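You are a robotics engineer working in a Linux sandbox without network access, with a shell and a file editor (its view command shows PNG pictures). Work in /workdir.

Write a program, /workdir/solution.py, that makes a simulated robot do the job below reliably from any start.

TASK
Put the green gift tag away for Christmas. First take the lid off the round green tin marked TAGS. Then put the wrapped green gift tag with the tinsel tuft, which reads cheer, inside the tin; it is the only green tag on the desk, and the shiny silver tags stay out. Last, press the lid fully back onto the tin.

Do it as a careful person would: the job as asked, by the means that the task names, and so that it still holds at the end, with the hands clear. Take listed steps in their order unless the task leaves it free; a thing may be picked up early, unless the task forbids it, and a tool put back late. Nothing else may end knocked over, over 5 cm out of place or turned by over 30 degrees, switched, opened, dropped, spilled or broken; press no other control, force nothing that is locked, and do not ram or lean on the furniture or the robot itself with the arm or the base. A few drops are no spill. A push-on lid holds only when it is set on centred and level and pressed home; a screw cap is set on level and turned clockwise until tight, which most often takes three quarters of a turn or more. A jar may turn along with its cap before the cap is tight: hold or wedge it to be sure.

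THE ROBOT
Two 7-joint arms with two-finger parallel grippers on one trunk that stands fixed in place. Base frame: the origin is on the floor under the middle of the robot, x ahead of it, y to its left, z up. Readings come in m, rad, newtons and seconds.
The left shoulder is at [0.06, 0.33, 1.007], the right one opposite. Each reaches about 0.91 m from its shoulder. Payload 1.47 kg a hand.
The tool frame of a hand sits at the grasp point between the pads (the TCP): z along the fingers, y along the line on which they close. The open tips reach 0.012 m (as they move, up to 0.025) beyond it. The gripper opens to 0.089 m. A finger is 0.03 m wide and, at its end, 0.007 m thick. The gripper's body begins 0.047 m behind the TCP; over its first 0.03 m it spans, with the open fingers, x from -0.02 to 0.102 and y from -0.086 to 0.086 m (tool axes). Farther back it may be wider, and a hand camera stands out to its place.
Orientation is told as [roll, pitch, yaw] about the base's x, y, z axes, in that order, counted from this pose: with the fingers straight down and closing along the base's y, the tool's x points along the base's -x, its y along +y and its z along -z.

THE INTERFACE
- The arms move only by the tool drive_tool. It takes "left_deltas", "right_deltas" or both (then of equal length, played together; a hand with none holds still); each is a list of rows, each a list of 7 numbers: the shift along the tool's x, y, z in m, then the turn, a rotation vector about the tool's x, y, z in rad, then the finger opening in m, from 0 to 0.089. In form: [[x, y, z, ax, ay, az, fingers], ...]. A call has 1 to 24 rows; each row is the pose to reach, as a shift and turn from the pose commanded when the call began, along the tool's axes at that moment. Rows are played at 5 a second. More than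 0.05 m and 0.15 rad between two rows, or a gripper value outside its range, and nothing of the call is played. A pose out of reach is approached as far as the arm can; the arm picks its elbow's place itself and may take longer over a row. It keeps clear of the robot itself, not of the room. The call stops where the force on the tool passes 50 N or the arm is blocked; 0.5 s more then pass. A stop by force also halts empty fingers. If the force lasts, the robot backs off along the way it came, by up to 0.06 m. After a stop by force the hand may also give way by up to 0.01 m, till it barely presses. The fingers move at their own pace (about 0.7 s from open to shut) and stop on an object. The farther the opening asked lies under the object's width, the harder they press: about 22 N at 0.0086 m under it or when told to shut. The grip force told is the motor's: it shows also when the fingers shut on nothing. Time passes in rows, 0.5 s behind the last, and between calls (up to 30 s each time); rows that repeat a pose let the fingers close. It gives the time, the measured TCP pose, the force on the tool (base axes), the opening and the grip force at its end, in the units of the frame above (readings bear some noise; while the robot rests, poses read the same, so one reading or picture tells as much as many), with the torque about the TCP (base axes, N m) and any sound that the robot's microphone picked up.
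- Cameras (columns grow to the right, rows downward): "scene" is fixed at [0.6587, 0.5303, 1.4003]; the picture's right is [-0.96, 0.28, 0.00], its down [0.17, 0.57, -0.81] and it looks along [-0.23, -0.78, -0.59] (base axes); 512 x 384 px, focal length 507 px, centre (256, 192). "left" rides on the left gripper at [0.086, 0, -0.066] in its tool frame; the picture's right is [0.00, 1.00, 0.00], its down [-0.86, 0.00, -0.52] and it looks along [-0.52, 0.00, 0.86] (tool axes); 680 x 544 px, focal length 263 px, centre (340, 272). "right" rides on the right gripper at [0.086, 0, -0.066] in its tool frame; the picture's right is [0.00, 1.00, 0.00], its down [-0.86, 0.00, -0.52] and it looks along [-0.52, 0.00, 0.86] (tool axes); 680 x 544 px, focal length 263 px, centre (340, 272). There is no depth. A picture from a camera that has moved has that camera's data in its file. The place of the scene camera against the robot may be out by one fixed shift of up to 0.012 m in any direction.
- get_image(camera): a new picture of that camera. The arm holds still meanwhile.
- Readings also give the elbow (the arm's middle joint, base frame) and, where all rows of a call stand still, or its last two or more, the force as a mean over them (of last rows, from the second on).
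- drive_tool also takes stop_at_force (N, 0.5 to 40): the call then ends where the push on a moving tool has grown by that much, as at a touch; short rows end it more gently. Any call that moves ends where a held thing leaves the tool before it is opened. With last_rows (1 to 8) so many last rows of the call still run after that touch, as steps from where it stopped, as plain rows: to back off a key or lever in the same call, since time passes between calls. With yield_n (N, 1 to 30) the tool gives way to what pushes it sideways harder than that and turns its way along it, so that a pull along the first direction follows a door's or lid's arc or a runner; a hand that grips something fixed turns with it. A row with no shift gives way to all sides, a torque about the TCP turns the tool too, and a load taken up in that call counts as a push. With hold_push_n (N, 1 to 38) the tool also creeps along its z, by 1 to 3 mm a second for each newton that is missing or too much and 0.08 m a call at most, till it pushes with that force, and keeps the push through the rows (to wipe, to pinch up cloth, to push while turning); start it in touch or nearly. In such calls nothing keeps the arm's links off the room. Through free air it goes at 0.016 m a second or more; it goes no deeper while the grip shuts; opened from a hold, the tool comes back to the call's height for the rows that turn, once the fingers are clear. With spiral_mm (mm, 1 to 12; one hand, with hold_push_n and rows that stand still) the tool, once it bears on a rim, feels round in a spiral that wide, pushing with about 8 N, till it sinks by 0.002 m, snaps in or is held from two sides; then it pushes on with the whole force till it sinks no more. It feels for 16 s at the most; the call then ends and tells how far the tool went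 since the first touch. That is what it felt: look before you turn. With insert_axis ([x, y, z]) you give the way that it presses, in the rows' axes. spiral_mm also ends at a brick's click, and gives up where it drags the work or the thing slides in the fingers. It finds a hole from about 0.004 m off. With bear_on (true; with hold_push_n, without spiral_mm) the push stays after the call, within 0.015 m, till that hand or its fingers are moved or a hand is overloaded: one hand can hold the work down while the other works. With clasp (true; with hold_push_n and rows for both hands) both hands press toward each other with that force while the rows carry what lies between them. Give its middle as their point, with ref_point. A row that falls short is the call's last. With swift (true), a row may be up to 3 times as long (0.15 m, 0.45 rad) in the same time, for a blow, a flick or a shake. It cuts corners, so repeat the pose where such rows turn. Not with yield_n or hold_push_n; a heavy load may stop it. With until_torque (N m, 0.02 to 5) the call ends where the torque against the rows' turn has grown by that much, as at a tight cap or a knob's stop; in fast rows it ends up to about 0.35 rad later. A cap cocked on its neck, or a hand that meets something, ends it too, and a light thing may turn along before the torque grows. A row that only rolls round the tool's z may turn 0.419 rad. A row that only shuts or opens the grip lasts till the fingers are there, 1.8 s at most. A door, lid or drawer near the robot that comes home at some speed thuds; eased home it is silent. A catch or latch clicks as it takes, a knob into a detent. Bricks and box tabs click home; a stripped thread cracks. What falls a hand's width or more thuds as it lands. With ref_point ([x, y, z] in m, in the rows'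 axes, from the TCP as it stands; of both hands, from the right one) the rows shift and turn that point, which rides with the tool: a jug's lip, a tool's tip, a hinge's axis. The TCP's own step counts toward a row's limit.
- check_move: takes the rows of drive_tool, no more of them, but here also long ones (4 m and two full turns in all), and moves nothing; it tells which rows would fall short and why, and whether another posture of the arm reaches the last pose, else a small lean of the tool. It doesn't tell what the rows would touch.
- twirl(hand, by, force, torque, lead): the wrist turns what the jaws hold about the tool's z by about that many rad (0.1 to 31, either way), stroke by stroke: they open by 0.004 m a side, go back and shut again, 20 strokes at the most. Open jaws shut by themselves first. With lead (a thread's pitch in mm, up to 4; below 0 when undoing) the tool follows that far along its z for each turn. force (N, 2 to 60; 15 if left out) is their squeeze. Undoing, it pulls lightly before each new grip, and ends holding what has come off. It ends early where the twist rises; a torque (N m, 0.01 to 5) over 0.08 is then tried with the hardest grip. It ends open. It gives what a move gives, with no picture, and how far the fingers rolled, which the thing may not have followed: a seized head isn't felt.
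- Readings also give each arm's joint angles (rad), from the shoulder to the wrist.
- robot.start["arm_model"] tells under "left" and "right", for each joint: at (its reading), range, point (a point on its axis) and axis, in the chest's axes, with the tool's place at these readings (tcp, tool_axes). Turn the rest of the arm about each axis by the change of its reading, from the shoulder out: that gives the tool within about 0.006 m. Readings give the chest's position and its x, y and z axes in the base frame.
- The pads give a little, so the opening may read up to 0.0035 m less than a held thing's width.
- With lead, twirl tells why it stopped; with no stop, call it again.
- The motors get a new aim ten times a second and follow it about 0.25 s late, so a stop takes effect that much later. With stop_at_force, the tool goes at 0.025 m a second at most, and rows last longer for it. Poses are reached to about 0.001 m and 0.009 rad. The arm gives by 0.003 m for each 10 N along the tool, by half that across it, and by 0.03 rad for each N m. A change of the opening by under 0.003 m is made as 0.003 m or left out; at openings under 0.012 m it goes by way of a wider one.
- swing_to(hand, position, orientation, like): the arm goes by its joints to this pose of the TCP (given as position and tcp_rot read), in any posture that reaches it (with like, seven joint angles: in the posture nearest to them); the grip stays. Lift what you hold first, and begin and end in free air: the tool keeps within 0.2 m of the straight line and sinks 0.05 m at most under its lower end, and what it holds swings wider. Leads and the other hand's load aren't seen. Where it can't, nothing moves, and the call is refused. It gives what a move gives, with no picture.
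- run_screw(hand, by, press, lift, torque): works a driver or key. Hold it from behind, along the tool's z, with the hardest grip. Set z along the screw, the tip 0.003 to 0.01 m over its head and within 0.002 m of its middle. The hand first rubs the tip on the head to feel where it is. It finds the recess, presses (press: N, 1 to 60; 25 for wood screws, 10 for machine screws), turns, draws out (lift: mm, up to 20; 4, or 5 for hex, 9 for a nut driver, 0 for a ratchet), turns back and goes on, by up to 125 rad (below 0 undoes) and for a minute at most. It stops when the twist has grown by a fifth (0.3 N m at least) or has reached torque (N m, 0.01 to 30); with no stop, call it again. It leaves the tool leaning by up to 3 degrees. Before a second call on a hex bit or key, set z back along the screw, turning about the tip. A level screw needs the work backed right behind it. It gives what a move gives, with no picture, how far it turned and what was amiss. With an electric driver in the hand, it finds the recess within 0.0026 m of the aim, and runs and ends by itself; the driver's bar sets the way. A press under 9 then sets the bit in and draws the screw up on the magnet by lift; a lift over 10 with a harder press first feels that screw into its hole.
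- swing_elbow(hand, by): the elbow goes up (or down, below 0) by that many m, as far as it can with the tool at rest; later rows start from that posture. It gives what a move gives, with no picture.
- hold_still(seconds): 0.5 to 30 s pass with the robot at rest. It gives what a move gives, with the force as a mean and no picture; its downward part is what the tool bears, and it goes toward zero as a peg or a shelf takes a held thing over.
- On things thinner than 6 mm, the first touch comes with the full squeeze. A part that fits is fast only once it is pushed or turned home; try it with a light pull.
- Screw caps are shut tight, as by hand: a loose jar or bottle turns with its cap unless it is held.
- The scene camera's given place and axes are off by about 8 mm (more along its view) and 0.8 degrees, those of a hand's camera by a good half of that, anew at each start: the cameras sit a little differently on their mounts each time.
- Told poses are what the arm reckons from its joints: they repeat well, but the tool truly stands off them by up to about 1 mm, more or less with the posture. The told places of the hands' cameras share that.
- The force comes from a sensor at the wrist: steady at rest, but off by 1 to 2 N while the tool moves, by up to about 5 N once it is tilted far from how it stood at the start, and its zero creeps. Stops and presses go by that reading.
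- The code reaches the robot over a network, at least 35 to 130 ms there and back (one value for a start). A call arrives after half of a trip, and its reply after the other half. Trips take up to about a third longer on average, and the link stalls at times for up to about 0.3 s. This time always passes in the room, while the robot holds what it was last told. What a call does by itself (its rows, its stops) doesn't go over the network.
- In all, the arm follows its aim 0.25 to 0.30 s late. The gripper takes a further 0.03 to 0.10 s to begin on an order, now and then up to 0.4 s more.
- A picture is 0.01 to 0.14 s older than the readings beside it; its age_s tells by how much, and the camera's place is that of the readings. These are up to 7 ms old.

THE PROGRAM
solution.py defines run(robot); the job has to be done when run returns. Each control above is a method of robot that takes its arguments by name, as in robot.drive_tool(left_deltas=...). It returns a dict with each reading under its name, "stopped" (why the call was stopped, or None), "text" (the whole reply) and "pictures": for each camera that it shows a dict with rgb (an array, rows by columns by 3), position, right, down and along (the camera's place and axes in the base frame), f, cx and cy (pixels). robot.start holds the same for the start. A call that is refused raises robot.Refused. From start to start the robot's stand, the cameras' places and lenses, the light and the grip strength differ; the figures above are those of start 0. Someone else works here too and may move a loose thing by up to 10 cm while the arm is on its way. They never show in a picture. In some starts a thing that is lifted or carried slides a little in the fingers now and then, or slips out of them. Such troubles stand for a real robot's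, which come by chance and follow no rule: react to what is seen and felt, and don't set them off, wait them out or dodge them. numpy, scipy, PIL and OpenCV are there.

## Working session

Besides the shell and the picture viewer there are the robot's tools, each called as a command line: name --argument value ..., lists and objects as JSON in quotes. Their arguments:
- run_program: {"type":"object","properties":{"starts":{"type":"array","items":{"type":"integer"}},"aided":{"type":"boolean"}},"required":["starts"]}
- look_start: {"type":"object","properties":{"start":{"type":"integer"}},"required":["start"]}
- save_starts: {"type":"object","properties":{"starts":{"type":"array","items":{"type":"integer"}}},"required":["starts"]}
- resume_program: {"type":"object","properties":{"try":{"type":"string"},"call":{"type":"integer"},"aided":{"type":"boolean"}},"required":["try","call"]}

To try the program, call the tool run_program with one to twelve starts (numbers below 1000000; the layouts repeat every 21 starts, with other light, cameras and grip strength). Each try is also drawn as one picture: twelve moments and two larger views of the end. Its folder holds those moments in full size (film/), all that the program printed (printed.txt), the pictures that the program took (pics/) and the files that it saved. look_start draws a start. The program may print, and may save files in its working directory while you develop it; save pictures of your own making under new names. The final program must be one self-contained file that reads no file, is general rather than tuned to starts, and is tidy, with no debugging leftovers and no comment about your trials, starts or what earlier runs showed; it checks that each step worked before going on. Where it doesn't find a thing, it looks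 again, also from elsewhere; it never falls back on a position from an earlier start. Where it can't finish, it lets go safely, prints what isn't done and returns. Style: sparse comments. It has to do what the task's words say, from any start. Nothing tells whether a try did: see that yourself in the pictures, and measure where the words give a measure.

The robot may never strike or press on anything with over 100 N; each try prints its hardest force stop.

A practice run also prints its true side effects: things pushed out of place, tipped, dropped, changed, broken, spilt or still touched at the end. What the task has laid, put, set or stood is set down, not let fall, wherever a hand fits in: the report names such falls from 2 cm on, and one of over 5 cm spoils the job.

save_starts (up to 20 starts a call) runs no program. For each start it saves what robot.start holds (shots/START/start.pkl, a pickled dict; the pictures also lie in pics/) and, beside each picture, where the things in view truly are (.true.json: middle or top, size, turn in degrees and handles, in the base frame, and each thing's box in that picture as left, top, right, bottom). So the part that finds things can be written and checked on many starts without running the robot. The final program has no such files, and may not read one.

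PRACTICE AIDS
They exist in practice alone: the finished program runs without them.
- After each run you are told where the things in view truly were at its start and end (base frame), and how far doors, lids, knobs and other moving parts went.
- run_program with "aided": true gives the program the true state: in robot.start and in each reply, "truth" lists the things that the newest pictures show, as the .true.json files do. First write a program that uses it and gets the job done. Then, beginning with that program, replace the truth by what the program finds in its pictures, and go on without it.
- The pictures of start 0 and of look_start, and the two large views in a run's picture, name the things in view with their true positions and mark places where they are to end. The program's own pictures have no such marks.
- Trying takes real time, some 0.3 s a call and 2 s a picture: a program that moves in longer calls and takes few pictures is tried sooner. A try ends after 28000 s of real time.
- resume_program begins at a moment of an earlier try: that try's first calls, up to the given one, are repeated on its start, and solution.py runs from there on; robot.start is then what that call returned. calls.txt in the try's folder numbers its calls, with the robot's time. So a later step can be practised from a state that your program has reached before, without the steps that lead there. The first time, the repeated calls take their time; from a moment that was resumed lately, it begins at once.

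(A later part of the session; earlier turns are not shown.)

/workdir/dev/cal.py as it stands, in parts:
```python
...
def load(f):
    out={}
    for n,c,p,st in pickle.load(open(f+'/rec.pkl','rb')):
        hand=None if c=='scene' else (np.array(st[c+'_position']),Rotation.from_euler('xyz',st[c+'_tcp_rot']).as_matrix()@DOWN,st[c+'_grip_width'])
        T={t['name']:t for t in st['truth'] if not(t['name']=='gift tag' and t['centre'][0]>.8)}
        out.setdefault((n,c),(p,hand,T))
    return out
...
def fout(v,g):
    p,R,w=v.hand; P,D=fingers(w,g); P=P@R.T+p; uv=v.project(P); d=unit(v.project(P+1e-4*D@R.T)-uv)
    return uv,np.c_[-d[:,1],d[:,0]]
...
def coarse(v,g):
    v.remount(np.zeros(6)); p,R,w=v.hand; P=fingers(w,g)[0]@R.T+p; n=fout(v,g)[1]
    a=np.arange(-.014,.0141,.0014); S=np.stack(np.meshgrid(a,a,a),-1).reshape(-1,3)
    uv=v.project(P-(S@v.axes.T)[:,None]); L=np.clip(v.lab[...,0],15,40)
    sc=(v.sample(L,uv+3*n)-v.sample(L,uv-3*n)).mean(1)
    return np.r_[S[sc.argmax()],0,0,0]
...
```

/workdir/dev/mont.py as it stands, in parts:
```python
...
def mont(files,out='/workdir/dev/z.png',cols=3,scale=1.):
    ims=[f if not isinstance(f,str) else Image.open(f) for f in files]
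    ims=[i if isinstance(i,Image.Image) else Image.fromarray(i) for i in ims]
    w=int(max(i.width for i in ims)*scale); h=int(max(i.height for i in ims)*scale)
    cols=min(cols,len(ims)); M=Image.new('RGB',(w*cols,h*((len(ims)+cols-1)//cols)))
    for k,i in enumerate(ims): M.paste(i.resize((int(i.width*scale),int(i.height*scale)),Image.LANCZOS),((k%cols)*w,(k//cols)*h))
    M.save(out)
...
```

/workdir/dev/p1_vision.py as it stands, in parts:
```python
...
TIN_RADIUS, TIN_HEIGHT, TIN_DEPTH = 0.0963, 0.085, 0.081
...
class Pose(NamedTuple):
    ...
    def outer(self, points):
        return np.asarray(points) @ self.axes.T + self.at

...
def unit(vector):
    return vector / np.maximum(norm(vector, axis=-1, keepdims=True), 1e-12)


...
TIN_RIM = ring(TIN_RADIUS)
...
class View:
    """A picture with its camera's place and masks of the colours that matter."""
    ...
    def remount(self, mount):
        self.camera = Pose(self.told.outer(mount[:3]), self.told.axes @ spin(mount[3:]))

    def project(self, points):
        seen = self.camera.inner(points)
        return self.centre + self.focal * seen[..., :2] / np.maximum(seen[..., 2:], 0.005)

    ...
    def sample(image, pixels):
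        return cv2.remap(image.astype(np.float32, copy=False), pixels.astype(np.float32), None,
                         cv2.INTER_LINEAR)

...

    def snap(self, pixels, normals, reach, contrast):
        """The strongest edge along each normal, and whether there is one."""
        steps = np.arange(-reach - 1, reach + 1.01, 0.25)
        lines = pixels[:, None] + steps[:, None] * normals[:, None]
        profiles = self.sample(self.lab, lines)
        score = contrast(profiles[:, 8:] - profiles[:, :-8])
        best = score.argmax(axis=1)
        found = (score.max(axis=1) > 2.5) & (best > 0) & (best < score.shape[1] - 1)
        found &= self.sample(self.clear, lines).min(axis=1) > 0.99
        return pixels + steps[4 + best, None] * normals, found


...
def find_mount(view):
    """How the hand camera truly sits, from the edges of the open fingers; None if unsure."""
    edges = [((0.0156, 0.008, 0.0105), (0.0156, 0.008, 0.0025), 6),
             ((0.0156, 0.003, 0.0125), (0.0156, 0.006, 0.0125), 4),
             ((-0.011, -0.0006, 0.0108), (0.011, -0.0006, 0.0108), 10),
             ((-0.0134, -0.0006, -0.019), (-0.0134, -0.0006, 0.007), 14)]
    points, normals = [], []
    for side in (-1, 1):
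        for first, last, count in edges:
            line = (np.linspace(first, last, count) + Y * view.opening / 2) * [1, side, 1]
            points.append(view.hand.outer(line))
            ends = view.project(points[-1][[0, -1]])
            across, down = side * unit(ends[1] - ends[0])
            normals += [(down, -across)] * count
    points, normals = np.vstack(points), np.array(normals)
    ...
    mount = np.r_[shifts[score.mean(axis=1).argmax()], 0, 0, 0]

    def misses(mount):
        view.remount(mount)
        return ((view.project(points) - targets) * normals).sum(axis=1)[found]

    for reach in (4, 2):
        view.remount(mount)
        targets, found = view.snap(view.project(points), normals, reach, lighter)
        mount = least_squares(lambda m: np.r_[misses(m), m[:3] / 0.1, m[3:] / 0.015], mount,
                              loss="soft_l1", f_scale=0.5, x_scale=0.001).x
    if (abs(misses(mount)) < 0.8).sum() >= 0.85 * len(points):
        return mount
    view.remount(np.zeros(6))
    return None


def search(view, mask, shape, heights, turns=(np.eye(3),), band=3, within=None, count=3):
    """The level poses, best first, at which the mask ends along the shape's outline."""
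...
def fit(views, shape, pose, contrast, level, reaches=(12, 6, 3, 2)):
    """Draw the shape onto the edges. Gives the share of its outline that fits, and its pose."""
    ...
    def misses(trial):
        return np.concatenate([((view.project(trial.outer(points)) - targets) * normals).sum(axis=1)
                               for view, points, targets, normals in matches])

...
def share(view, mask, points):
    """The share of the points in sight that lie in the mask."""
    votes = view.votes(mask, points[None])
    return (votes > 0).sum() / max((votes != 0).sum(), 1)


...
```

```bash
cd /workdir; echo ------; cat dev/vt.py; echo ------; cat dev/cal.py; echo -----; cat dev/lib0.py; echo -----; cat dev/e5.py; echo ----; cat dev/tr.py dev/mont.py
```

```text
------
import sys; sys.path.insert(0,'/workdir/dev')
from cal import load
from p1_vision import *
import glob,time,tr
np.set_printoptions(precision=1,suppress=True,linewidth=220)
E={}
def add(k,f,e):
    if e is None: print('MISS',k,f)
    else: E.setdefault(k,[]).append(e)
def err(p,c): return None if p is None else np.r_[(p.at-c)*1000,np.degrees(norm(p.lean))]
for s in range(40):
    d=tr.start(s); vs=[View(p,None if c=='scene' else Pose(np.array(d[c+'_position']),FINGERS_DOWN)) for c,p in d['pictures'].items()]
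    p=spot_tin(vs); add('spot',s,None if p is None else (p-tr.truth(s)['tag tin']['centre'])*1000)
t0=time.time()
for f in sorted(glob.glob('/workdir/runs/00[789]_*')):
    D=load(f)
    def V(k,m):
        p,h,T=D[k,'right']; return View(p,Pose(h[0],h[1]),h[2],m),T
    v,T=V('over lid',None); m=find_mount(v)
    if m is None: print('no mount',f); continue
    lidc=lambda T:np.array(T['lid']['centre'])-.001*Z
    for k in('over lid','over lid2','end'):
        if (k,'right') in D: v,T=V(k,m); add(k,f,err(find_lid(v,.775+np.arange(0,.1,.018)),lidc(T)))
    for k in('lift','over tin2'):
        if (k,'right') in D:
            v,T=V(k,m); e=err(find_held_lid(v),lidc(T))
            if e is not None: e[3]-=T['lid']['tilt']
            add(k,f,e)
    for k in('tin','check','over tin'):
        if (k,'right') in D: v,T=V(k,m); add('tin '+k,f,err(find_tin(v,.759),np.r_[T['tag tin']['centre'][:2],.844]))
    for k in('over tag','check'):
        if (k,'right') in D:
            v,T=V(k,m); p=find_tag(v,.759); t=T['gift tag']
            add('tag '+k,f,None if p is None else np.r_[(p.outer(WRAPPER.mean(0))-t['centre']+.004*Z)*1000,np.degrees(norm(p.lean)),np.degrees(np.arctan2(p.axes[1,0],p.axes[0,0]))-t['yaw']-90])
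    v,T=V('over lid',m)
    if find_tin(v,.759) is not None: print('false tin',f)
    v,T=V('tin',m)
    if find_tag(v,.759) is not None or find_tag(v,.759,True) is not None: print('false tag',f)
for k,e in E.items(): e=np.array(e); print(k,len(e),'mean',e.mean(0),'sd',e.std(0),'max',abs(e).max(0))
print(time.time()-t0)
------
import sys; sys.path.insert(0,'/workdir/dev')
from v0 import *
import pickle,glob
np.set_printoptions(precision=2,suppress=True,linewidth=200)
def load(f):
    out={}
    for n,c,p,st in pickle.load(open(f+'/rec.pkl','rb')):
        hand=None if c=='scene' else (np.array(st[c+'_position']),Rotation.from_euler('xyz',st[c+'_tcp_rot']).as_matrix()@DOWN,st[c+'_grip_width'])
        T={t['name']:t for t in st['truth'] if not(t['name']=='gift tag' and t['centre'][0]>.8)}
        out.setdefault((n,c),(p,hand,T))
    return out
def fingers(w,g):
    xo,yo,zt,zp,xp,yp=g
    P=[];N=[]
    for s in(-1,1):
        for a,b,n,k in(((xo,yo,zt-.002),(xo,yo,zt-.010),(0,1,0),6),((xo,.003,zt),(xo,.006,zt),(0,0,1),4),((.011,yp,zp),(-.011,yp,zp),(0,0,1),10),((xp,yp,zp-.004),(xp,yp,zp-.03),(-1,0,0),14)):
            P.append((np.linspace(a,b,k)+[0,w/2,0])*[1,s,1]); N.append(np.tile(unit(np.subtract(b,a))*[1,s,1]*s,(k,1)))
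    return np.vstack(P),np.vstack(N)
def fout(v,g):
    p,R,w=v.hand; P,D=fingers(w,g); P=P@R.T+p; uv=v.project(P); d=unit(v.project(P+1e-4*D@R.T)-uv)
    return uv,np.c_[-d[:,1],d[:,0]]
lum=lambda i,o:o[...,0]-i[...,0]
anyc=lambda i,o:np.linalg.norm(o-i,axis=-1)
G=np.array([.0156,.008,.0125,.0108,-.0134,-.0006])
def coarse(v,g):
    v.remount(np.zeros(6)); p,R,w=v.hand; P=fingers(w,g)[0]@R.T+p; n=fout(v,g)[1]
    a=np.arange(-.014,.0141,.0014); S=np.stack(np.meshgrid(a,a,a),-1).reshape(-1,3)
    uv=v.project(P-(S@v.axes.T)[:,None]); L=np.clip(v.lab[...,0],15,40)
    sc=(v.sample(L,uv+3*n)-v.sample(L,uv-3*n)).mean(1)
    return np.r_[S[sc.argmax()],0,0,0]
DIRS=ring(1,0,72)[:,:2]
def hull(v,P):
    uv=v.project(P); return uv[(uv@DIRS.T).argmax(0)],DIRS
if __name__=='__main__':
    runs=sorted(glob.glob('/workdir/runs/00[789]_*')); data=[]
    for f in runs:
        D=load(f)
        if ('over lid2','right') not in D: continue
        v=View(*D['over lid2','right'][:2]); m=coarse(v,G)
        for r in(4,2):
            v.remount(m); uv,n=fout(v,G); tg,ok=v.snap(uv,n,r,lum)
            def res(m): v.remount(m); return np.r_[((fout(v,G)[0]-tg)*n).sum(1)[ok],m[3:]/.002]
            m=least_squares(res,m,x_scale=.001).x
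        obs=[]
        for k,nm in(('over lid','lid'),('over lid2','lid'),('lift','lid'),('tin','tag tin')):
            p,h,T=D[k,'right']; u=View(p,h,m); t=T[nm]; c=np.r_[t['centre'][:2],t['foot_top_z'][0]]
            if k=='lift': continue
            mod=ring(.0982,.016) if nm=="lid" else ring(.0963,.085); x=np.zeros(3)
            for r in(8,3,2):
                uv,nn=hull(u,mod+c+x); t2,o2=u.snap(uv,nn,r,anyc)
                rr=least_squares(lambda x:((hull(u,mod+c+x)[0]-t2)*nn).sum(1)[o2],x,loss='cauchy',f_scale=.7,x_scale=.001); x=rr.x
            o2[np.flatnonzero(o2)[abs(rr.fun)>1]]=False
            u.lab=u.rgb=u.free=None
            obs.append((u,nm,c,t2,o2,x))
        v.lab=v.rgb=v.free=None
        print(f[-7:],m*1000,ok.sum(),res(m).std().round(2),*[o[-1]*1000 for o in obs])
        data.append((v,m,tg,n,ok,obs))
    pickle.dump(data,open('/workdir/dev/cal.pkl','wb'))
-----
import numpy as np, cv2, pickle
from scipy.spatial.transform import Rotation as Rot
np.set_printoptions(precision=4,suppress=True,linewidth=200)
DOWN=np.diag([-1.,1.,-1.])
def rot(ax,a): return Rot.from_euler(ax,a,degrees=True).as_matrix()
class Rig:
    def __init__(s,robot):
        s.r=robot; s.s=dict(robot.start); s.T={}; s.note(robot.start)
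        s.grip={h:min(.089,robot.start[h+'_grip_width']) for h in('left','right')}
    def note(s,rep):
        s.s.update(rep)
        t=rep.get('truth')
        if t:
            if isinstance(t,dict): t=t.get('things',t)
            for x in t:
                if x['name']=='gift tag' and x['centre'][0]>.8: continue
                s.T[x['name']]=x
        return rep
    def pose(s,h):
        return np.array(s.s[h+'_position']),Rot.from_euler('xyz',s.s[h+'_tcp_rot']).as_matrix()@DOWN
    def rows(s,h,p,R=None,grip=None,step=.04,turn=.13):
        p0,R0=s.pose(h)
        if R is None: R=R0
        if grip is not None: s.grip[h]=grip
        d=R0.T@(np.array(p)-p0); w=Rot.from_matrix(R0.T@R).as_rotvec()
        n=max(1,int(np.ceil(max(np.linalg.norm(d)/step,np.linalg.norm(w)/turn))))
        return [[*map(float,d*k/n),*map(float,w*k/n),s.grip[h]] for k in range(1,n+1)]
    def move(s,h,p,R=None,grip=None,step=.04,turn=.13,hold=0,**kw):
        for _ in range(6):
            rows=s.rows(h,p,R,grip,step,turn)
            more=len(rows)>24
            rows=(rows+[rows[-1]]*hold)[:24]
            rep=s.note(s.r.drive_tool(**{h+'_deltas':rows},**kw))
            if rep['stopped'] or not more: break
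        return rep
    def fingers(s,h,w):
        s.grip[h]=w
        return s.note(s.r.drive_tool(**{h+'_deltas':[[0]*6+[w]]}))
    def pic(s,c):
        return s.note(s.r.get_image(camera=c))['pictures'][c]
    def show(s,h,tag=''):
        d=s.s
        print(tag,'t',d['clock'],d[h+'_position'],d[h+'_tcp_rot'],'F',d[h+'_ft_force'],'M',d[h+'_wrist_torque'],'w',d[h+'_grip_width'],d[h+'_finger_force'],(d['stopped'] or '')[:75])
    def tr(s,*names):
        for n in names:
            t=s.T.get(n,{}); print('   TRUE',n,t.get('centre'),t.get('size'),t.get('yaw'),t.get('tilt'),t.get('foot_top_z'))
-----
def side(yaw,tilt):
    z=np.array([np.cos(np.radians(tilt)),0,-np.sin(np.radians(tilt))]); x=np.array([0,1,0.])
    return rot('z',yaw)@np.c_[x,np.cross(z,x),z]
Z=np.array([0,0,1.]); TIP=.0245
def run(robot):
    rec=[]
    import contextlib
    try:
        with open('log.txt','w') as f, contextlib.redirect_stdout(f): run_(robot,rec)
    finally:
        pickle.dump(rec,open('rec.pkl','wb'))
def run_(robot,rec):
    g=Rig(robot); r,l='right','left'
    def log(t,*cams):
        g.show(r,t)
        for c in cams:
            p=g.pic(c); rec.append((t,c,p,{k:v for k,v in g.s.items() if k not in('pictures','text')}))
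        print('    ',[(n[:4],g.T[n]['centre'],g.T[n]['yaw'],g.T[n]['tilt']) for n in ('lid','tag tin','gift tag','pearl beads jar')])
    RR=side(0,90)
    c=np.array(g.T['gift tag']['centre'])
    g.move(l,[.5,.38,1.1],rot('z',-25)@DOWN)
    k=np.array(g.T['lid']['handles'][0])
    g.move(r,k+.09*Z+[0,-.03,0],RR); log('over lid',r,l)
    k=np.array(g.T['lid']['handles'][0])
    g.move(r,k+.05*Z,RR,.05)
    g.move(r,k+.014*Z,RR,.05,stop_at_force=4); g.fingers(r,0); log('grip')
    g.move(r,k+.05*Z,RR,step=.005); log('lift',r)
    park=k+[-.05,-.25,0]
    g.move(r,park+.05*Z,RR,step=.02); log('carried')
    g.move(r,park-.04*Z,RR,step=.02); log('lowered')
    g.move(r,park-.07*Z,RR,step=.003,stop_at_force=3); log('down',r)
    g.fingers(r,.05); g.move(r,park+.1*Z,RR,.05); 
    g.move(r,k+.06*Z+[0,-.03,0],RR,.089); log('tin',r,l,'scene')
    c=np.array(g.T['gift tag']['centre'])
    g.move(r,c+[-.06,-.05,.08],side(0,55)); log('over tag',r)
    c=np.array(g.T['gift tag']['centre']); c[2]=g.T['gift tag']['foot_top_z'][0]+.0007
    if c[2]<.8: return
    yaw=g.T['gift tag']['yaw']+90; Q=rot('z',yaw)
    R=side(yaw,3); d=.022; oy=.033
    gp=c+Q@[-.0545+d-TIP,oy,.004]
    g.move(r,gp+Q@[-.05,0,.06],R,.03)
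    g.move(r,gp+Q@[-.05,0,0],R,.03,step=.02); log('pre',r)
    g.move(r,gp,R,.03,step=.01,stop_at_force=3); log('at',r)
    g.fingers(r,.014); g.fingers(r,0); log('shut')
    g.move(r,gp+.05*Z,R,step=.01); log('lifted',l,'scene')
    t=np.array(g.T['tag tin']['centre']); t[2]=.763
    L=.109-d+TIP; Q=rot('z',-25)
    R=side(-25,52); far=t+Q@[.07,oy-.005,0]
    g.move(r,far-L*R[:,2]+.105*Z,R,step=.02); log('over tin',l,r,'scene'); print(g.s['right_joint angles'])
    if g.s['right_grip_width']<.0005: return
    t=np.array(g.T['tag tin']['centre']); t[2]=.763; far=t+Q@[.07,oy-.005,0]
    g.move(r,far-L*R[:,2]+.105*Z,R,step=.02)
    g.move(r,far-L*R[:,2]+.015*Z,R,step=.01,stop_at_force=4); log('in')
    g.move(r,far-L*R[:,2]-.004*Z,R,step=.0015,stop_at_force=1.5); log('touch',r)
    p,_=g.pose(r); far=p+L*R[:,2]
    up=R[:,1]*np.sign(R[2,1])
    w=.02
    g.move(r,p+up*w/2*.6,R,w,step=.006); log('open',r)
    for u in np.linspace(0,1,4)[1:]:
        th=52+(76-52)*u; ph=np.radians(52+(20-52)*u); dd=d+(.012-d)*u; w=.02+.01*u
        R=side(-25,th); up=R[:,1]*np.sign(R[2,1])
        end=far+.109*Q@np.array([-np.cos(ph),0,np.sin(ph)])
        g.move(r,end+(dd-TIP)*R[:,2]+up*w/2,R,w,step=.005,stop_at_force=4); log('lower %.1f'%u,r)
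    p,_=g.pose(r)
    g.move(r,p-.03*R[:,2],R,step=.004); log('back')
    g.move(r,p+[0,0,.12],R,step=.02)
    g.move(r,t+[0,-.03,.16],RR,.089); log('check',r,l); print(g.s['right_joint angles'])
    k2=np.array(g.T['lid']['handles'][0])
    g.move(r,k2+.12*Z+[0,-.03,0],RR); log('over lid2',r); k2=np.array(g.T['lid']['handles'][0])
    g.move(r,k2+.05*Z,RR,.05)
    g.move(r,k2+.014*Z,RR,.05,stop_at_force=4); g.fingers(r,0); log('grip')
    g.move(r,[*k2[:2],k[2]+.05],RR,step=.02); log('lift2',l)
    t=np.array(g.T['tag tin']['centre'])
    g.move(r,[*t[:2],k[2]+.05],RR,step=.02); log('over tin2',r,l,'scene')
    t=np.array(g.T['tag tin']['centre'])
    g.move(r,[*t[:2],k[2]+.04],RR,step=.02)
    g.move(r,[*t[:2],k[2]+.005],RR,step=.003,stop_at_force=5); log('on')
    rep=g.note(robot.drive_tool(right_deltas=[[0]*7]*12,hold_push_n=20)); log('pressed')
    g.move(r,g.pose(r)[0]+.006*Z); g.fingers(r,.05); g.move(r,[*t[:2],k[2]+.09]); log('end',r)
    g.move(r,[.35,-.25,1.2],RR); g.move(l,[.3,.25,1.2],DOWN)
----
import json,pickle,numpy as np
def truth(s):
    T={}
    for c in ('scene','left','right'):
        for t in json.load(open(f'/workdir/shots/{s}/pics/000_{c}.true.json'))['things']:
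            T[t['name']]=t
    return T
def start(s): return pickle.load(open(f'/workdir/shots/{s}/start.pkl','rb'))
if __name__=='__main__':
  for s in range(40):
    T=truth(s); d=start(s)
    print(s,d['left_position'],d['right_position'],d['left_tcp_rot'],d['right_tcp_rot'],d['chest position'],d['pictures']['scene']['position'],d['pictures']['scene']['f'],d['pictures']['left']['f'])
    for n,t in sorted(T.items()): print('     ',n,t['centre'],t['size'],t['yaw'],t['tilt'],t['foot_top_z'],t.get('handles',''))
import sys,glob
from PIL import Image
def mont(files,out='/workdir/dev/z.png',cols=3,scale=1.):
    ims=[f if not isinstance(f,str) else Image.open(f) for f in files]
    ims=[i if isinstance(i,Image.Image) else Image.fromarray(i) for i in ims]
    w=int(max(i.width for i in ims)*scale); h=int(max(i.height for i in ims)*scale)
    cols=min(cols,len(ims)); M=Image.new('RGB',(w*cols,h*((len(ims)+cols-1)//cols)))
    for k,i in enumerate(ims): M.paste(i.resize((int(i.width*scale),int(i.height*scale)),Image.LANCZOS),((k%cols)*w,(k//cols)*h))
    M.save(out)
if __name__=='__main__':
    mont(sys.argv[3:],cols=int(sys.argv[1]),scale=float(sys.argv[2]))
```

```bash
cd /workdir && python3 - <<'E'
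s=open('dev/p1_vision.py').read()
s=s.replace("""        found &= self.sample(self.clear, lines).min(axis=1) > 0.99
        return pixels""","""        if not on_hand:
            found &= self.sample(self.clear, lines).min(axis=1) > 0.99
        return pixels""")
s=s.replace("def snap(self, pixels, normals, reach, contrast):","def snap(self, pixels, normals, reach, contrast, on_hand=False):")
s=s.replace("view.snap(view.project(points), normals, reach, lighter)","view.snap(view.project(points), normals, reach, lighter, on_hand=True)")
open('dev/p1_vision.py','w').write(s)
E
time python3 dev/vt.py
```

```text
no mount /workdir/runs/007_start0
no mount /workdir/runs/007_start1
no mount /workdir/runs/007_start3
no mount /workdir/runs/007_start4
no mount /workdir/runs/007_start5
no mount /workdir/runs/007_start6
no mount /workdir/runs/008_start10
no mount /workdir/runs/008_start11
no mount /workdir/runs/008_start12
no mount /workdir/runs/008_start13
no mount /workdir/runs/008_start14
no mount /workdir/runs/008_start15
no mount /workdir/runs/008_start16
no mount /workdir/runs/008_start17
no mount /workdir/runs/008_start18
no mount /workdir/runs/008_start7
no mount /workdir/runs/008_start8
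no mount /workdir/runs/008_start9
no mount /workdir/runs/009_start19
no mount /workdir/runs/009_start20
no mount /workdir/runs/009_start21
no mount /workdir/runs/009_start22
no mount /workdir/runs/009_start23
no mount /workdir/runs/009_start24
no mount /workdir/runs/009_start25
no mount /workdir/runs/009_start26
no mount /workdir/runs/009_start27
no mount /workdir/runs/009_start28
no mount /workdir/runs/009_start29
no mount /workdir/runs/009_start30
spot 40 mean [-0.4 -5.7  2.2] sd [8.5 8.3 9.1] max [26.6 26.7 27.7]
4.04331636428833
real	0m10.771s
user	0m10.692s
sys	0m0.699s
```

View /workdir/start0/pics/000_scene.png

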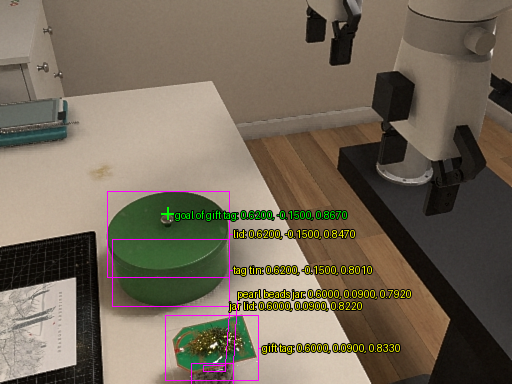

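```bash
cd /workdir && cat > dev/t.py <<'E'
import sys; sys.path.insert(0,'/workdir/dev')
import cal
from cal import load
import p1_vision as P
from p1_vision import *
D=load('/workdir/runs/007_start0')
p,h,T=D['over lid','right']
v=View(p,Pose(h[0],h[1]),h[2]); print(h[2])
view=v
edges = [((0.0156, 0.008, 0.0105), (0.0156, 0.008, 0.0025), 6),
         ((0.0156, 0.003, 0.0125), (0.0156, 0.006, 0.0125), 4),
         ((-0.011, -0.0006, 0.0108), (0.011, -0.0006, 0.0108), 10),
         ((-0.0134, -0.0006, -0.019), (-0.0134, -0.0006, 0.007), 14)]
im=np.array(p['rgb']).copy(); im=cv2.resize(im,None,fx=2,fy=2)
for side in (-1, 1):
    for first, last, count in edges:
        line = (np.linspace(first, last, count) + Y * view.opening / 2) * [1, side, 1]
        px=view.project(view.hand.outer(line))
        across, down = side * unit(px[-1] - px[0])
        n=np.array((down,-across))
        for q in px: cv2.line(im,tuple((2*q).astype(int)),tuple((2*q+14*n).astype(int)),(255,0,0),1)
cv2.imwrite('dev/z.png',im[300:800,200:1160,::-1])
E
python3 dev/t.py
```

```text
0.0887
```

View /workdir/dev/z.png

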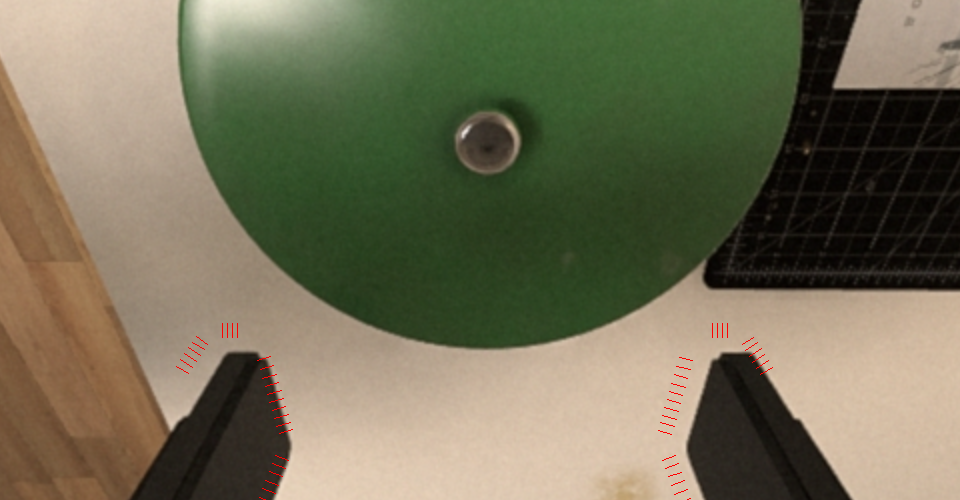

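```bash
cd /workdir && cat > dev/t.py <<'E'
import sys; sys.path.insert(0,'/workdir/dev')
import cal
from cal import load
import inspect
import p1_vision as P
src=inspect.getsource(P.find_mount).replace("    if (abs(misses","    print(mount*1000,found.astype(int),misses(mount).round(1))\n    if (abs(misses").replace("    def misses","    print(mount)\n    def misses")
exec(src,P.__dict__)
from p1_vision import *
D=load('/workdir/runs/007_start0')
p,h,T=D['over lid','right']
v=View(p,Pose(h[0],h[1]),h[2]); print(P.find_mount(v)); print(v.lab[...,0][330,220:240], v.lab.dtype)
E
python3 dev/t.py
```

```text
[-0. -0.  0.  0.  0.  0.]
[-2.42  4.69 -1.77 70.39 -2.11  0.09] [1 1 1 1 1 1 1 1 1 1 1 1 1 1 1 1 1 1 1 1 1 1 1 1 1 1 1 1 1 1 1 1 1 0 1 1 1 1 1 1 1 1 1 1 1 1 1 1 1 1 1 1 1 1 1 1 1 1 1 1 1 1 1 1 1 1 1 0] [-0.3  0.2  0.2  0.5  0.5  0.6  0.7  0.7  0.7  0.7  0.5 -1.5 -1.2 -1.2 -0.4 -0.4 -0.4 -0.3 -0.1  0.5 -0.3  0.2  0.5  0.5  0.8  0.8  0.8  0.8  1.1  1.4  1.1  1.7  1.4  0.   0.   0.   0.3  0.6  0.6
  0.4  0.4  0.4  0.4 -0.1 -1.3 -1.3 -1.  -0.3 -0.5 -0.5  0.3  0.3  0.1 -0.3 -0.1  0.2  0.5  0.7  0.8  1.   1.3  1.3  1.1  1.6  1.6  1.4]
None
[11.81 11.28  9.67  8.    7.57  7.54  7.38  6.92  7.23  9.91 14.62 19.14 26.2  40.19 54.54 60.48 60.93 60.93 61.31 61.66] float32
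```

```bash
cd /workdir && cat dev/cal2.py; cat dev/v0.py; python3 dev/cal.py | head -8; python3 dev/cal2.py | tail -40
```

```text
from cal import *
data=pickle.load(open('/workdir/dev/cal.pkl','rb'))
def res1(d,g,m):
    v,_,tg,n,ok,obs=d; v.remount(m[:6]); out=[((fout(v,g[:6])[0]-tg)*n).sum(1)[ok]*2,m[3:6]/.006*.3,m[6:]/.0006*.3]
    for i,(u,nm,c,t2,o2,_) in enumerate(obs):
        u.remount(m[:6]); mod=ring(g[6],g[7]) if nm=='lid' else ring(g[8],.085)
        out.append(((hull(u,mod+c+m[6+3*i:9+3*i])[0]-t2)*DIRS).sum(1)[o2]*.5)
    return np.concatenate(out)
g0=np.r_[G,.1005,.0145,.098]; N=len(data)
x0=np.r_[g0,np.concatenate([np.r_[d[1],np.zeros(9)] for d in data])]
def res(x): return np.concatenate([res1(d,x[:9],x[9+15*i:24+15*i]) for i,d in enumerate(data)])
from scipy.sparse import lil_matrix
S=lil_matrix((len(res(x0)),len(x0))); S[:,:9]=1; k=0
for i,d in enumerate(data):
    n=len(res1(d,g0,x0[9+15*i:24+15*i])); S[k:k+n,9+15*i:24+15*i]=1; k+=n
from scipy.optimize._numdiff import approx_derivative
x=x0
for it in range(4):
    J=approx_derivative(res,x,sparsity=S,abs_step=1e-6,method='2-point').toarray(); x=x-np.linalg.lstsq(J,res(x),rcond=None)[0]
print(x[:9]*1000,res(x).std()); M=x[9:].reshape(-1,15)*1000; print(M.mean(0),M.std(0),abs(M).max(0))
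import cv2
import numpy as np
from scipy.optimize import least_squares
from scipy.spatial.transform import Rotation

X, Y, Z = np.eye(3)
DOWN = np.diag([-1.0, 1.0, -1.0])
def spin(v): return Rotation.from_rotvec(v).as_matrix()
def unit(v): return v / np.linalg.norm(v, axis=-1, keepdims=True)
def ring(radius, z, n=120):
    a = np.linspace(0, 2 * np.pi, n, endpoint=False)
    return np.c_[radius * np.cos(a), radius * np.sin(a), np.full(n, z)]
def tip_reach(w): return float(np.interp(w, [0, 0.02, 0.04, 0.06, 0.075, 0.089], [0.0245, 0.025, 0.024, 0.0212, 0.0175, 0.0125]))
class View:
    def __init__(s, pic, hand=None, mount=np.zeros(6)):
        s.rgb=np.asarray(pic['rgb'],np.uint8)
        s.lab = cv2.GaussianBlur(cv2.cvtColor(s.rgb.astype(np.float32) / 255, cv2.COLOR_RGB2Lab), (0, 0), 0.8)
        s.told=np.array(pic['position']),np.c_[pic['right'],pic['down'],pic['along']]
        s.f=pic['f']; s.c=np.array([pic['cx'],pic['cy']]); s.hand=hand
        s.remount(mount); s.free=np.ones(s.lab.shape[:2],np.float32)
    def remount(s,m):
        s.eye=s.told[0]+s.told[1]@m[:3]; s.axes=s.told[1]@spin(m[3:])
    def project(s,P):
        q=(P-s.eye)@s.axes
        return s.c+s.f*q[...,:2]/np.maximum(q[...,2:],.005)
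    def sample(s,img,uv):
        m=uv.reshape(-1,uv.shape[-2],2).astype(np.float32)
        return cv2.remap(img,m,None,cv2.INTER_LINEAR).reshape(uv.shape[:-1]+img.shape[2:])
    def snap(s,uv,n,reach,contrast):
        t=np.arange(-reach-1,reach+1.01,.25)
        pts=uv[:,None]+t[:,None]*n[:,None]
        prof=s.sample(s.lab,pts)
        score=contrast(prof[:,:-8],prof[:,8:])
        k=score.argmax(1)
        return uv+t[4:-4][k,None]*n,(score.max(1)>2.5)&(k>0)&(k<score.shape[1]-1)&(s.sample(s.free,pts).min(1)>.99)
_start0 [-1.63 -2.56 -0.   -0.   -0.3  -0.42] 48 0.22 [ 1.34  1.66 -0.45] [ 1.01  1.42 -0.25] [ 1.05  0.78 -0.61]
_start1 [ 0.95 -3.09 12.67 -0.03  0.61  1.06] 48 0.21 [-1.62  0.85 -0.04] [-0.83  0.45 -0.13] [0.94 1.77 1.19]
_start3 [-0.2  -3.93  9.94 -0.03  0.92  1.6 ] 49 0.3 [-0.07  0.41  0.27] [0.42 0.46 0.06] [0.13 0.83 0.9 ]
_start4 [ -3.49   3.65 -11.37   0.13   0.29   0.62] 48 0.2 [-1.16 -0.6  -0.04] [-1.5  -0.71 -0.49] [-0.98 -1.04 -0.14]
_start5 [ 9.7  -1.79 -9.57  0.06 -0.16 -0.42] 48 0.21 [-0.63 -0.38 -1.26] [-0.87 -0.39 -0.35] [-0.42 -0.24 -0.42]
_start6 [-1.8   0.07 -4.44 -0.14  0.63  2.26] 48 0.36 [-1.08  1.92 -0.99] [-0.95  0.93  0.12] [-0.69  2.31 -0.2 ]
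start10 [ 0.74  0.62 -4.36  0.08  0.96  2.22] 48 0.31 [-1.5   0.51  0.55] [-1.23  0.74  0.69] [-0.93  0.14  0.82]
start11 [ -1.33 -10.05  -7.78   0.01  -1.19  -2.91] 48 0.41 [-0.12  1.73 -0.68] [-0.08  1.47 -0.24] [ 0.3   1.02 -0.49]
[ 18.55   5.64   9.02  10.5  -12.76  -1.    98.03  15.79  96.06] 0.2332128267111586
[-0.28 -1.75  0.85 -4.32  1.64 -1.5  -0.13  0.12 -0.06 -0.13 -0.13  0.06 -0.07  0.02  0.  ] [3.16 3.27 7.41 5.06 4.01 5.68 0.64 0.53 0.6  0.6  0.57 0.37 0.6  0.79 0.63] [ 9.39 10.51 13.24 13.87  9.68 13.24  1.47  1.44  1.26  1.33  1.21  0.89  1.54  1.95  1.54]
```

```bash
cd /workdir && python3 - <<'E'
s=open('dev/p1_vision.py').read()
s=s.replace("""             ((-0.011, -0.0006, 0.0108), (0.011, -0.0006, 0.0108), 10),
""","")
s=s.replace("""        mount = least_squares(lambda m: np.r_[misses(m), m[:3] / 0.1, m[3:] / 0.015], mount,
""","""        mount = least_squares(lambda m: np.r_[misses(m), m * [10, 10, 10, 700, 400, 80]], mount,
""")
open('dev/p1_vision.py','w').write(s)
E
time python3 dev/vt.py
```

```text
no mount /workdir/runs/007_start0
no mount /workdir/runs/007_start1
no mount /workdir/runs/007_start3
no mount /workdir/runs/007_start4
no mount /workdir/runs/007_start5
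no mount /workdir/runs/007_start6
no mount /workdir/runs/008_start10
no mount /workdir/runs/008_start11
no mount /workdir/runs/008_start12
no mount /workdir/runs/008_start13
no mount /workdir/runs/008_start14
no mount /workdir/runs/008_start15
no mount /workdir/runs/008_start16
no mount /workdir/runs/008_start17
no mount /workdir/runs/008_start18
no mount /workdir/runs/008_start7
no mount /workdir/runs/008_start8
no mount /workdir/runs/008_start9
no mount /workdir/runs/009_start19
no mount /workdir/runs/009_start20
no mount /workdir/runs/009_start21
no mount /workdir/runs/009_start22
no mount /workdir/runs/009_start23
no mount /workdir/runs/009_start24
no mount /workdir/runs/009_start25
no mount /workdir/runs/009_start26
no mount /workdir/runs/009_start27
no mount /workdir/runs/009_start28
no mount /workdir/runs/009_start29
no mount /workdir/runs/009_start30
spot 40 mean [-0.4 -5.7  2.2] sd [8.5 8.3 9.1] max [26.6 26.7 27.7]
3.630969762802124
real	0m10.138s
user	0m10.130s
sys	0m0.615s
```

```bash
cd /workdir && cat >> dev/t.py <<'E'
np.set_printoptions(precision=2)
u=cal.View(p,h); m=cal.coarse(u,cal.G); print(m*1000)
for r in(4,2):
    u.remount(m); uv,n=cal.fout(u,cal.G); tg,ok=u.snap(uv,n,r,cal.lum)
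    def res(m): u.remount(m); return np.r_[((cal.fout(u,cal.G)[0]-tg)*n).sum(1)[ok],m[3:]/.002]
    m=least_squares(res,m,x_scale=.001).x
print(m*1000,ok.astype(int),res(m))
im=cv2.resize(np.array(p['rgb']),None,fx=6,fy=6,interpolation=cv2.INTER_CUBIC)
for q,o in zip(cal.fout(u,cal.G)[0],ok): cv2.circle(im,tuple((6*q+2.5).astype(int)),2,(255,0,0) if o else (0,0,255),-1)
cv2.imwrite('dev/z.png',np.hstack([im[310*6:440*6,170*6:270*6,::-1],im[310*6:440*6,420*6:520*6,::-1]]))
E
python3 dev/t.py
```

```text
[-0. -0.  0.  0.  0.  0.]
[-2.6  -2.25  2.89 -0.03 -0.06  0.82] [0 0 0 0 0 0 1 1 1 1 1 1 1 1 1 1 1 1 1 1 1 1 1 1 0 0 0 0 0 0 1 1 1 1 1 1 1 1 1 1 1 1 1 1 1 1 1 1] [ 0.   0.   0.   0.   0.2 -0.3 -0.3 -0.   0.   0.  -0.2  0.   0.3  0.   0.   0.3  0.1 -0.2 -0.  -0.  -0.  -0.  -0.3  0.  -0.2 -0.2  0.   0.   0.   0.3  0.1  0.1 -0.2  0.3  0.1  0.1]
None
[11.81 11.28  9.67  8.    7.57  7.54  7.38  6.92  7.23  9.91 14.62 19.14 26.2  40.19 54.54 60.48 60.93 60.93 61.31 61.66] float32
[-2.8  0.   1.4  0.   0.   0. ]
[-2.64 -1.18  1.2  -0.04 -0.36 -0.48] [0 0 0 0 0 0 0 0 0 0 1 1 1 1 1 1 1 1 1 1 1 1 1 1 1 1 1 1 1 1 1 1 1 1 0 0 0 0 0 0 0 0 0 0 1 1 1 1 1 1 1 1 1 1 1 1 1 1 1 1 1 1 1 1 1 1 1 1] [ 0.18  0.19 -0.31 -0.06 -0.06  0.19  0.19 -0.31 -0.3  -0.3  -0.27  0.23 -0.27 -0.02  0.23 -0.27 -0.02  0.23  0.23  0.23 -0.02  0.23  0.23 -0.27 -0.27 -0.02  0.48 -0.27 -0.02  0.23  0.48 -0.02 -0.02
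 -0.02 -0.01  0.24 -0.26  0.24  0.24  0.24 -0.26 -0.01 -0.26 -0.26 -0.26  0.24 -0.01 -0.27 -0.02 -0.18 -0.24]
```

View /workdir/dev/z.png

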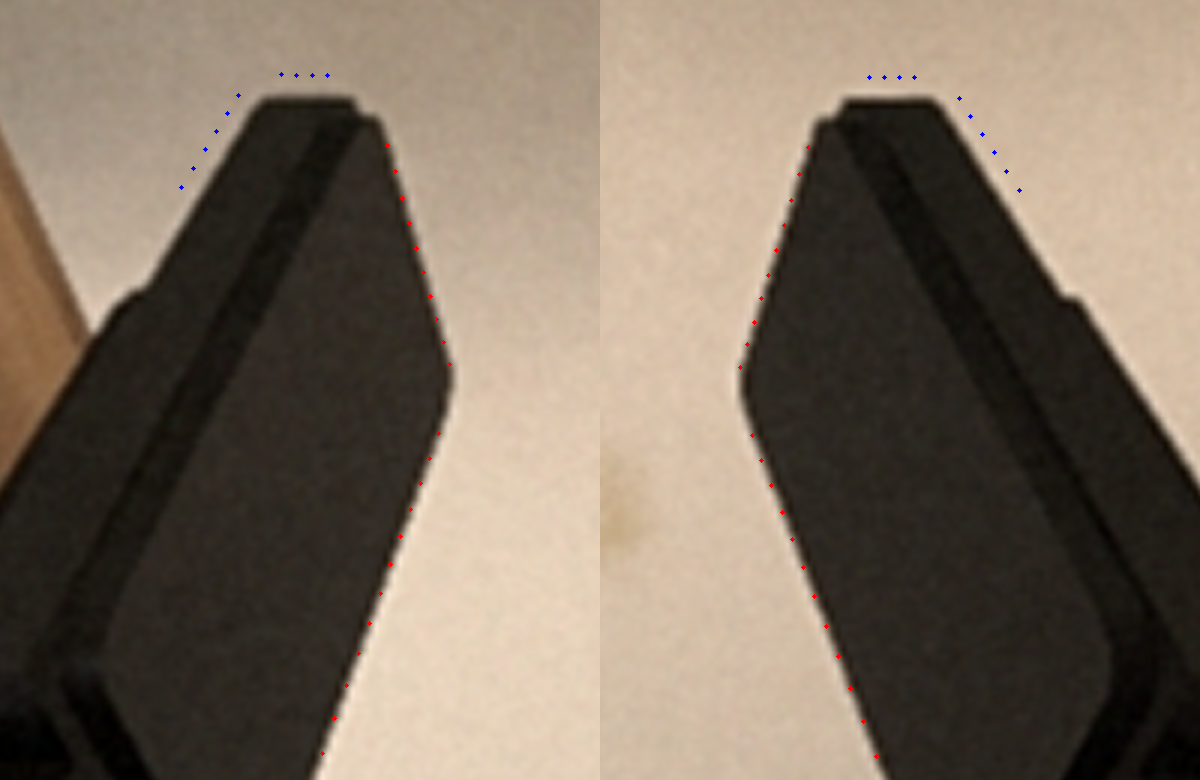

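```bash
cd /workdir && python3 - <<'E'
s=open('dev/p1_vision.py').read()
a=s.index("    edges = [((0.0156"); b=s.index("    points, normals = [], []")
s=s[:a]+"""    edges = [((-0.011, -0.0006, 0.0108), (0.011, -0.0006, 0.0108), 10),
             ((-0.0134, -0.0006, -0.019), (-0.0134, -0.0006, 0.007), 14)]
"""+s[b:]
open('dev/p1_vision.py','w').write(s)
E
time python3 dev/vt.py
```

```text
MISS tin over tin /workdir/runs/007_start0
MISS tin over tin /workdir/runs/007_start6
MISS tin over tin /workdir/runs/008_start10
MISS end /workdir/runs/008_start13
MISS over tin2 /workdir/runs/008_start13
MISS tin check /workdir/runs/008_start13
MISS tin check /workdir/runs/008_start14
MISS tin check /workdir/runs/008_start17
MISS tin check /workdir/runs/009_start21
spot 40 mean [-0.4 -5.7  2.2] sd [8.5 8.3 9.1] max [26.6 26.7 27.7]
over lid 30 mean [-0.1  0.3 -0.2  0.1] sd [0.6 0.9 0.7 0.3] max [1.7 1.8 1.9 1.5]
over lid2 29 mean [-0.2  0.3 -0.2  0. ] sd [0.8 1.1 0.9 0. ] max [1.6 2.9 2.2 0. ]
end 28 mean [0.1 1.  0.  0.1] sd [0.7 1.  0.8 0.2] max [1.7 3.1 1.9 0.9]
lift 30 mean [ 0.   0.7 -0.8  0.2] sd [0.6 0.7 0.9 0.3] max [1.4 2.1 2.4 0.9]
over tin2 28 mean [ 0.2  0.7 -0.7  0.1] sd [0.6 0.8 0.9 0.4] max [1.5 2.  2.4 0.8]
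tin tin 30 mean [ 0.1 -0.1  0.5  0.3] sd [0.7 1.1 1.  0.6] max [2.  2.5 3.4 2. ]
tin check 25 mean [ 0.1 -0.1  0.7  0. ] sd [0.7 1.  0.9 0. ] max [1.8 2.1 2.5 0. ]
tag over tag 30 mean [-0.4  0.7  0.7  0.   0. ] sd [0.8 1.2 1.  0.  0.3] max [1.9 2.8 2.7 0.  0.6]
tag check 29 mean [0.4 0.5 0.2 0.  0.1] sd [0.8 1.2 1.2 0.  0.3] max [2.3 2.6 2.5 0.  0.8]
tin over tin 27 mean [0.8 1.  0.9 0. ] sd [0.6 1.2 0.9 0. ] max [2.2 2.6 2.9 0. ]
114.81451392173767
real	2m1.317s
user	2m1.405s
sys	0m1.020s
```

```bash
cd /workdir && cat > dev/t.py <<'E'
import sys; sys.path.insert(0,'/workdir/dev')
from cal import load
from mont import mont
from p1_vision import *
L=[]
for f,k in (('007_start0','over tin'),('008_start13','end'),('008_start13','over tin2'),('008_start13','check'),('008_start14','check'),('008_start17','check')):
    D=load('/workdir/runs/'+f)
    def V(k,m):
        p,h,T=D[k,'right']; return View(p,Pose(h[0],h[1]),h[2],m),T
    m=find_mount(V('over lid',None)[0]); v,T=V(k,m)
    im=np.array(D[k,'right'][0]['rgb']).copy()
    for g in search(v, v.metal, TIN_RIM, [.759 + TIN_HEIGHT]):
        q,p=fit([v], TIN_RIM, g, different, level=True); print(f,k,q,p.at*1000,T['tag tin']['centre'],share(v,v.metal,p.outer(.92*TIN_RIM)))
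        for u in v.project(p.outer(TIN_RIM)): cv2.circle(im,tuple(u.astype(int)),1,(255,0,0),-1)
    L.append(im)
mont(L,cols=3,scale=.7)
E
python3 dev/t.py
```

```text
007_start0 over tin 0.4888888888888889 [ 621.4  -149.86  844.9 ] [0.62, -0.15, 0.801] 1.0
008_start13 end 0.7666666666666667 [ 618.78 -100.66  844.99] [0.62, -0.1, 0.801] 0.8823529411764706
008_start13 check 0.7777777777777778 [ 619.14 -100.88  844.3 ] [0.62, -0.1, 0.801] 0.675
008_start14 check 0.6555555555555556 [ 619.56 -100.43  844.56] [0.619, -0.1, 0.801] 0.6964285714285714
008_start17 check 0.7222222222222222 [ 620.09 -101.09  844.27] [0.62, -0.1, 0.801] 0.7
```

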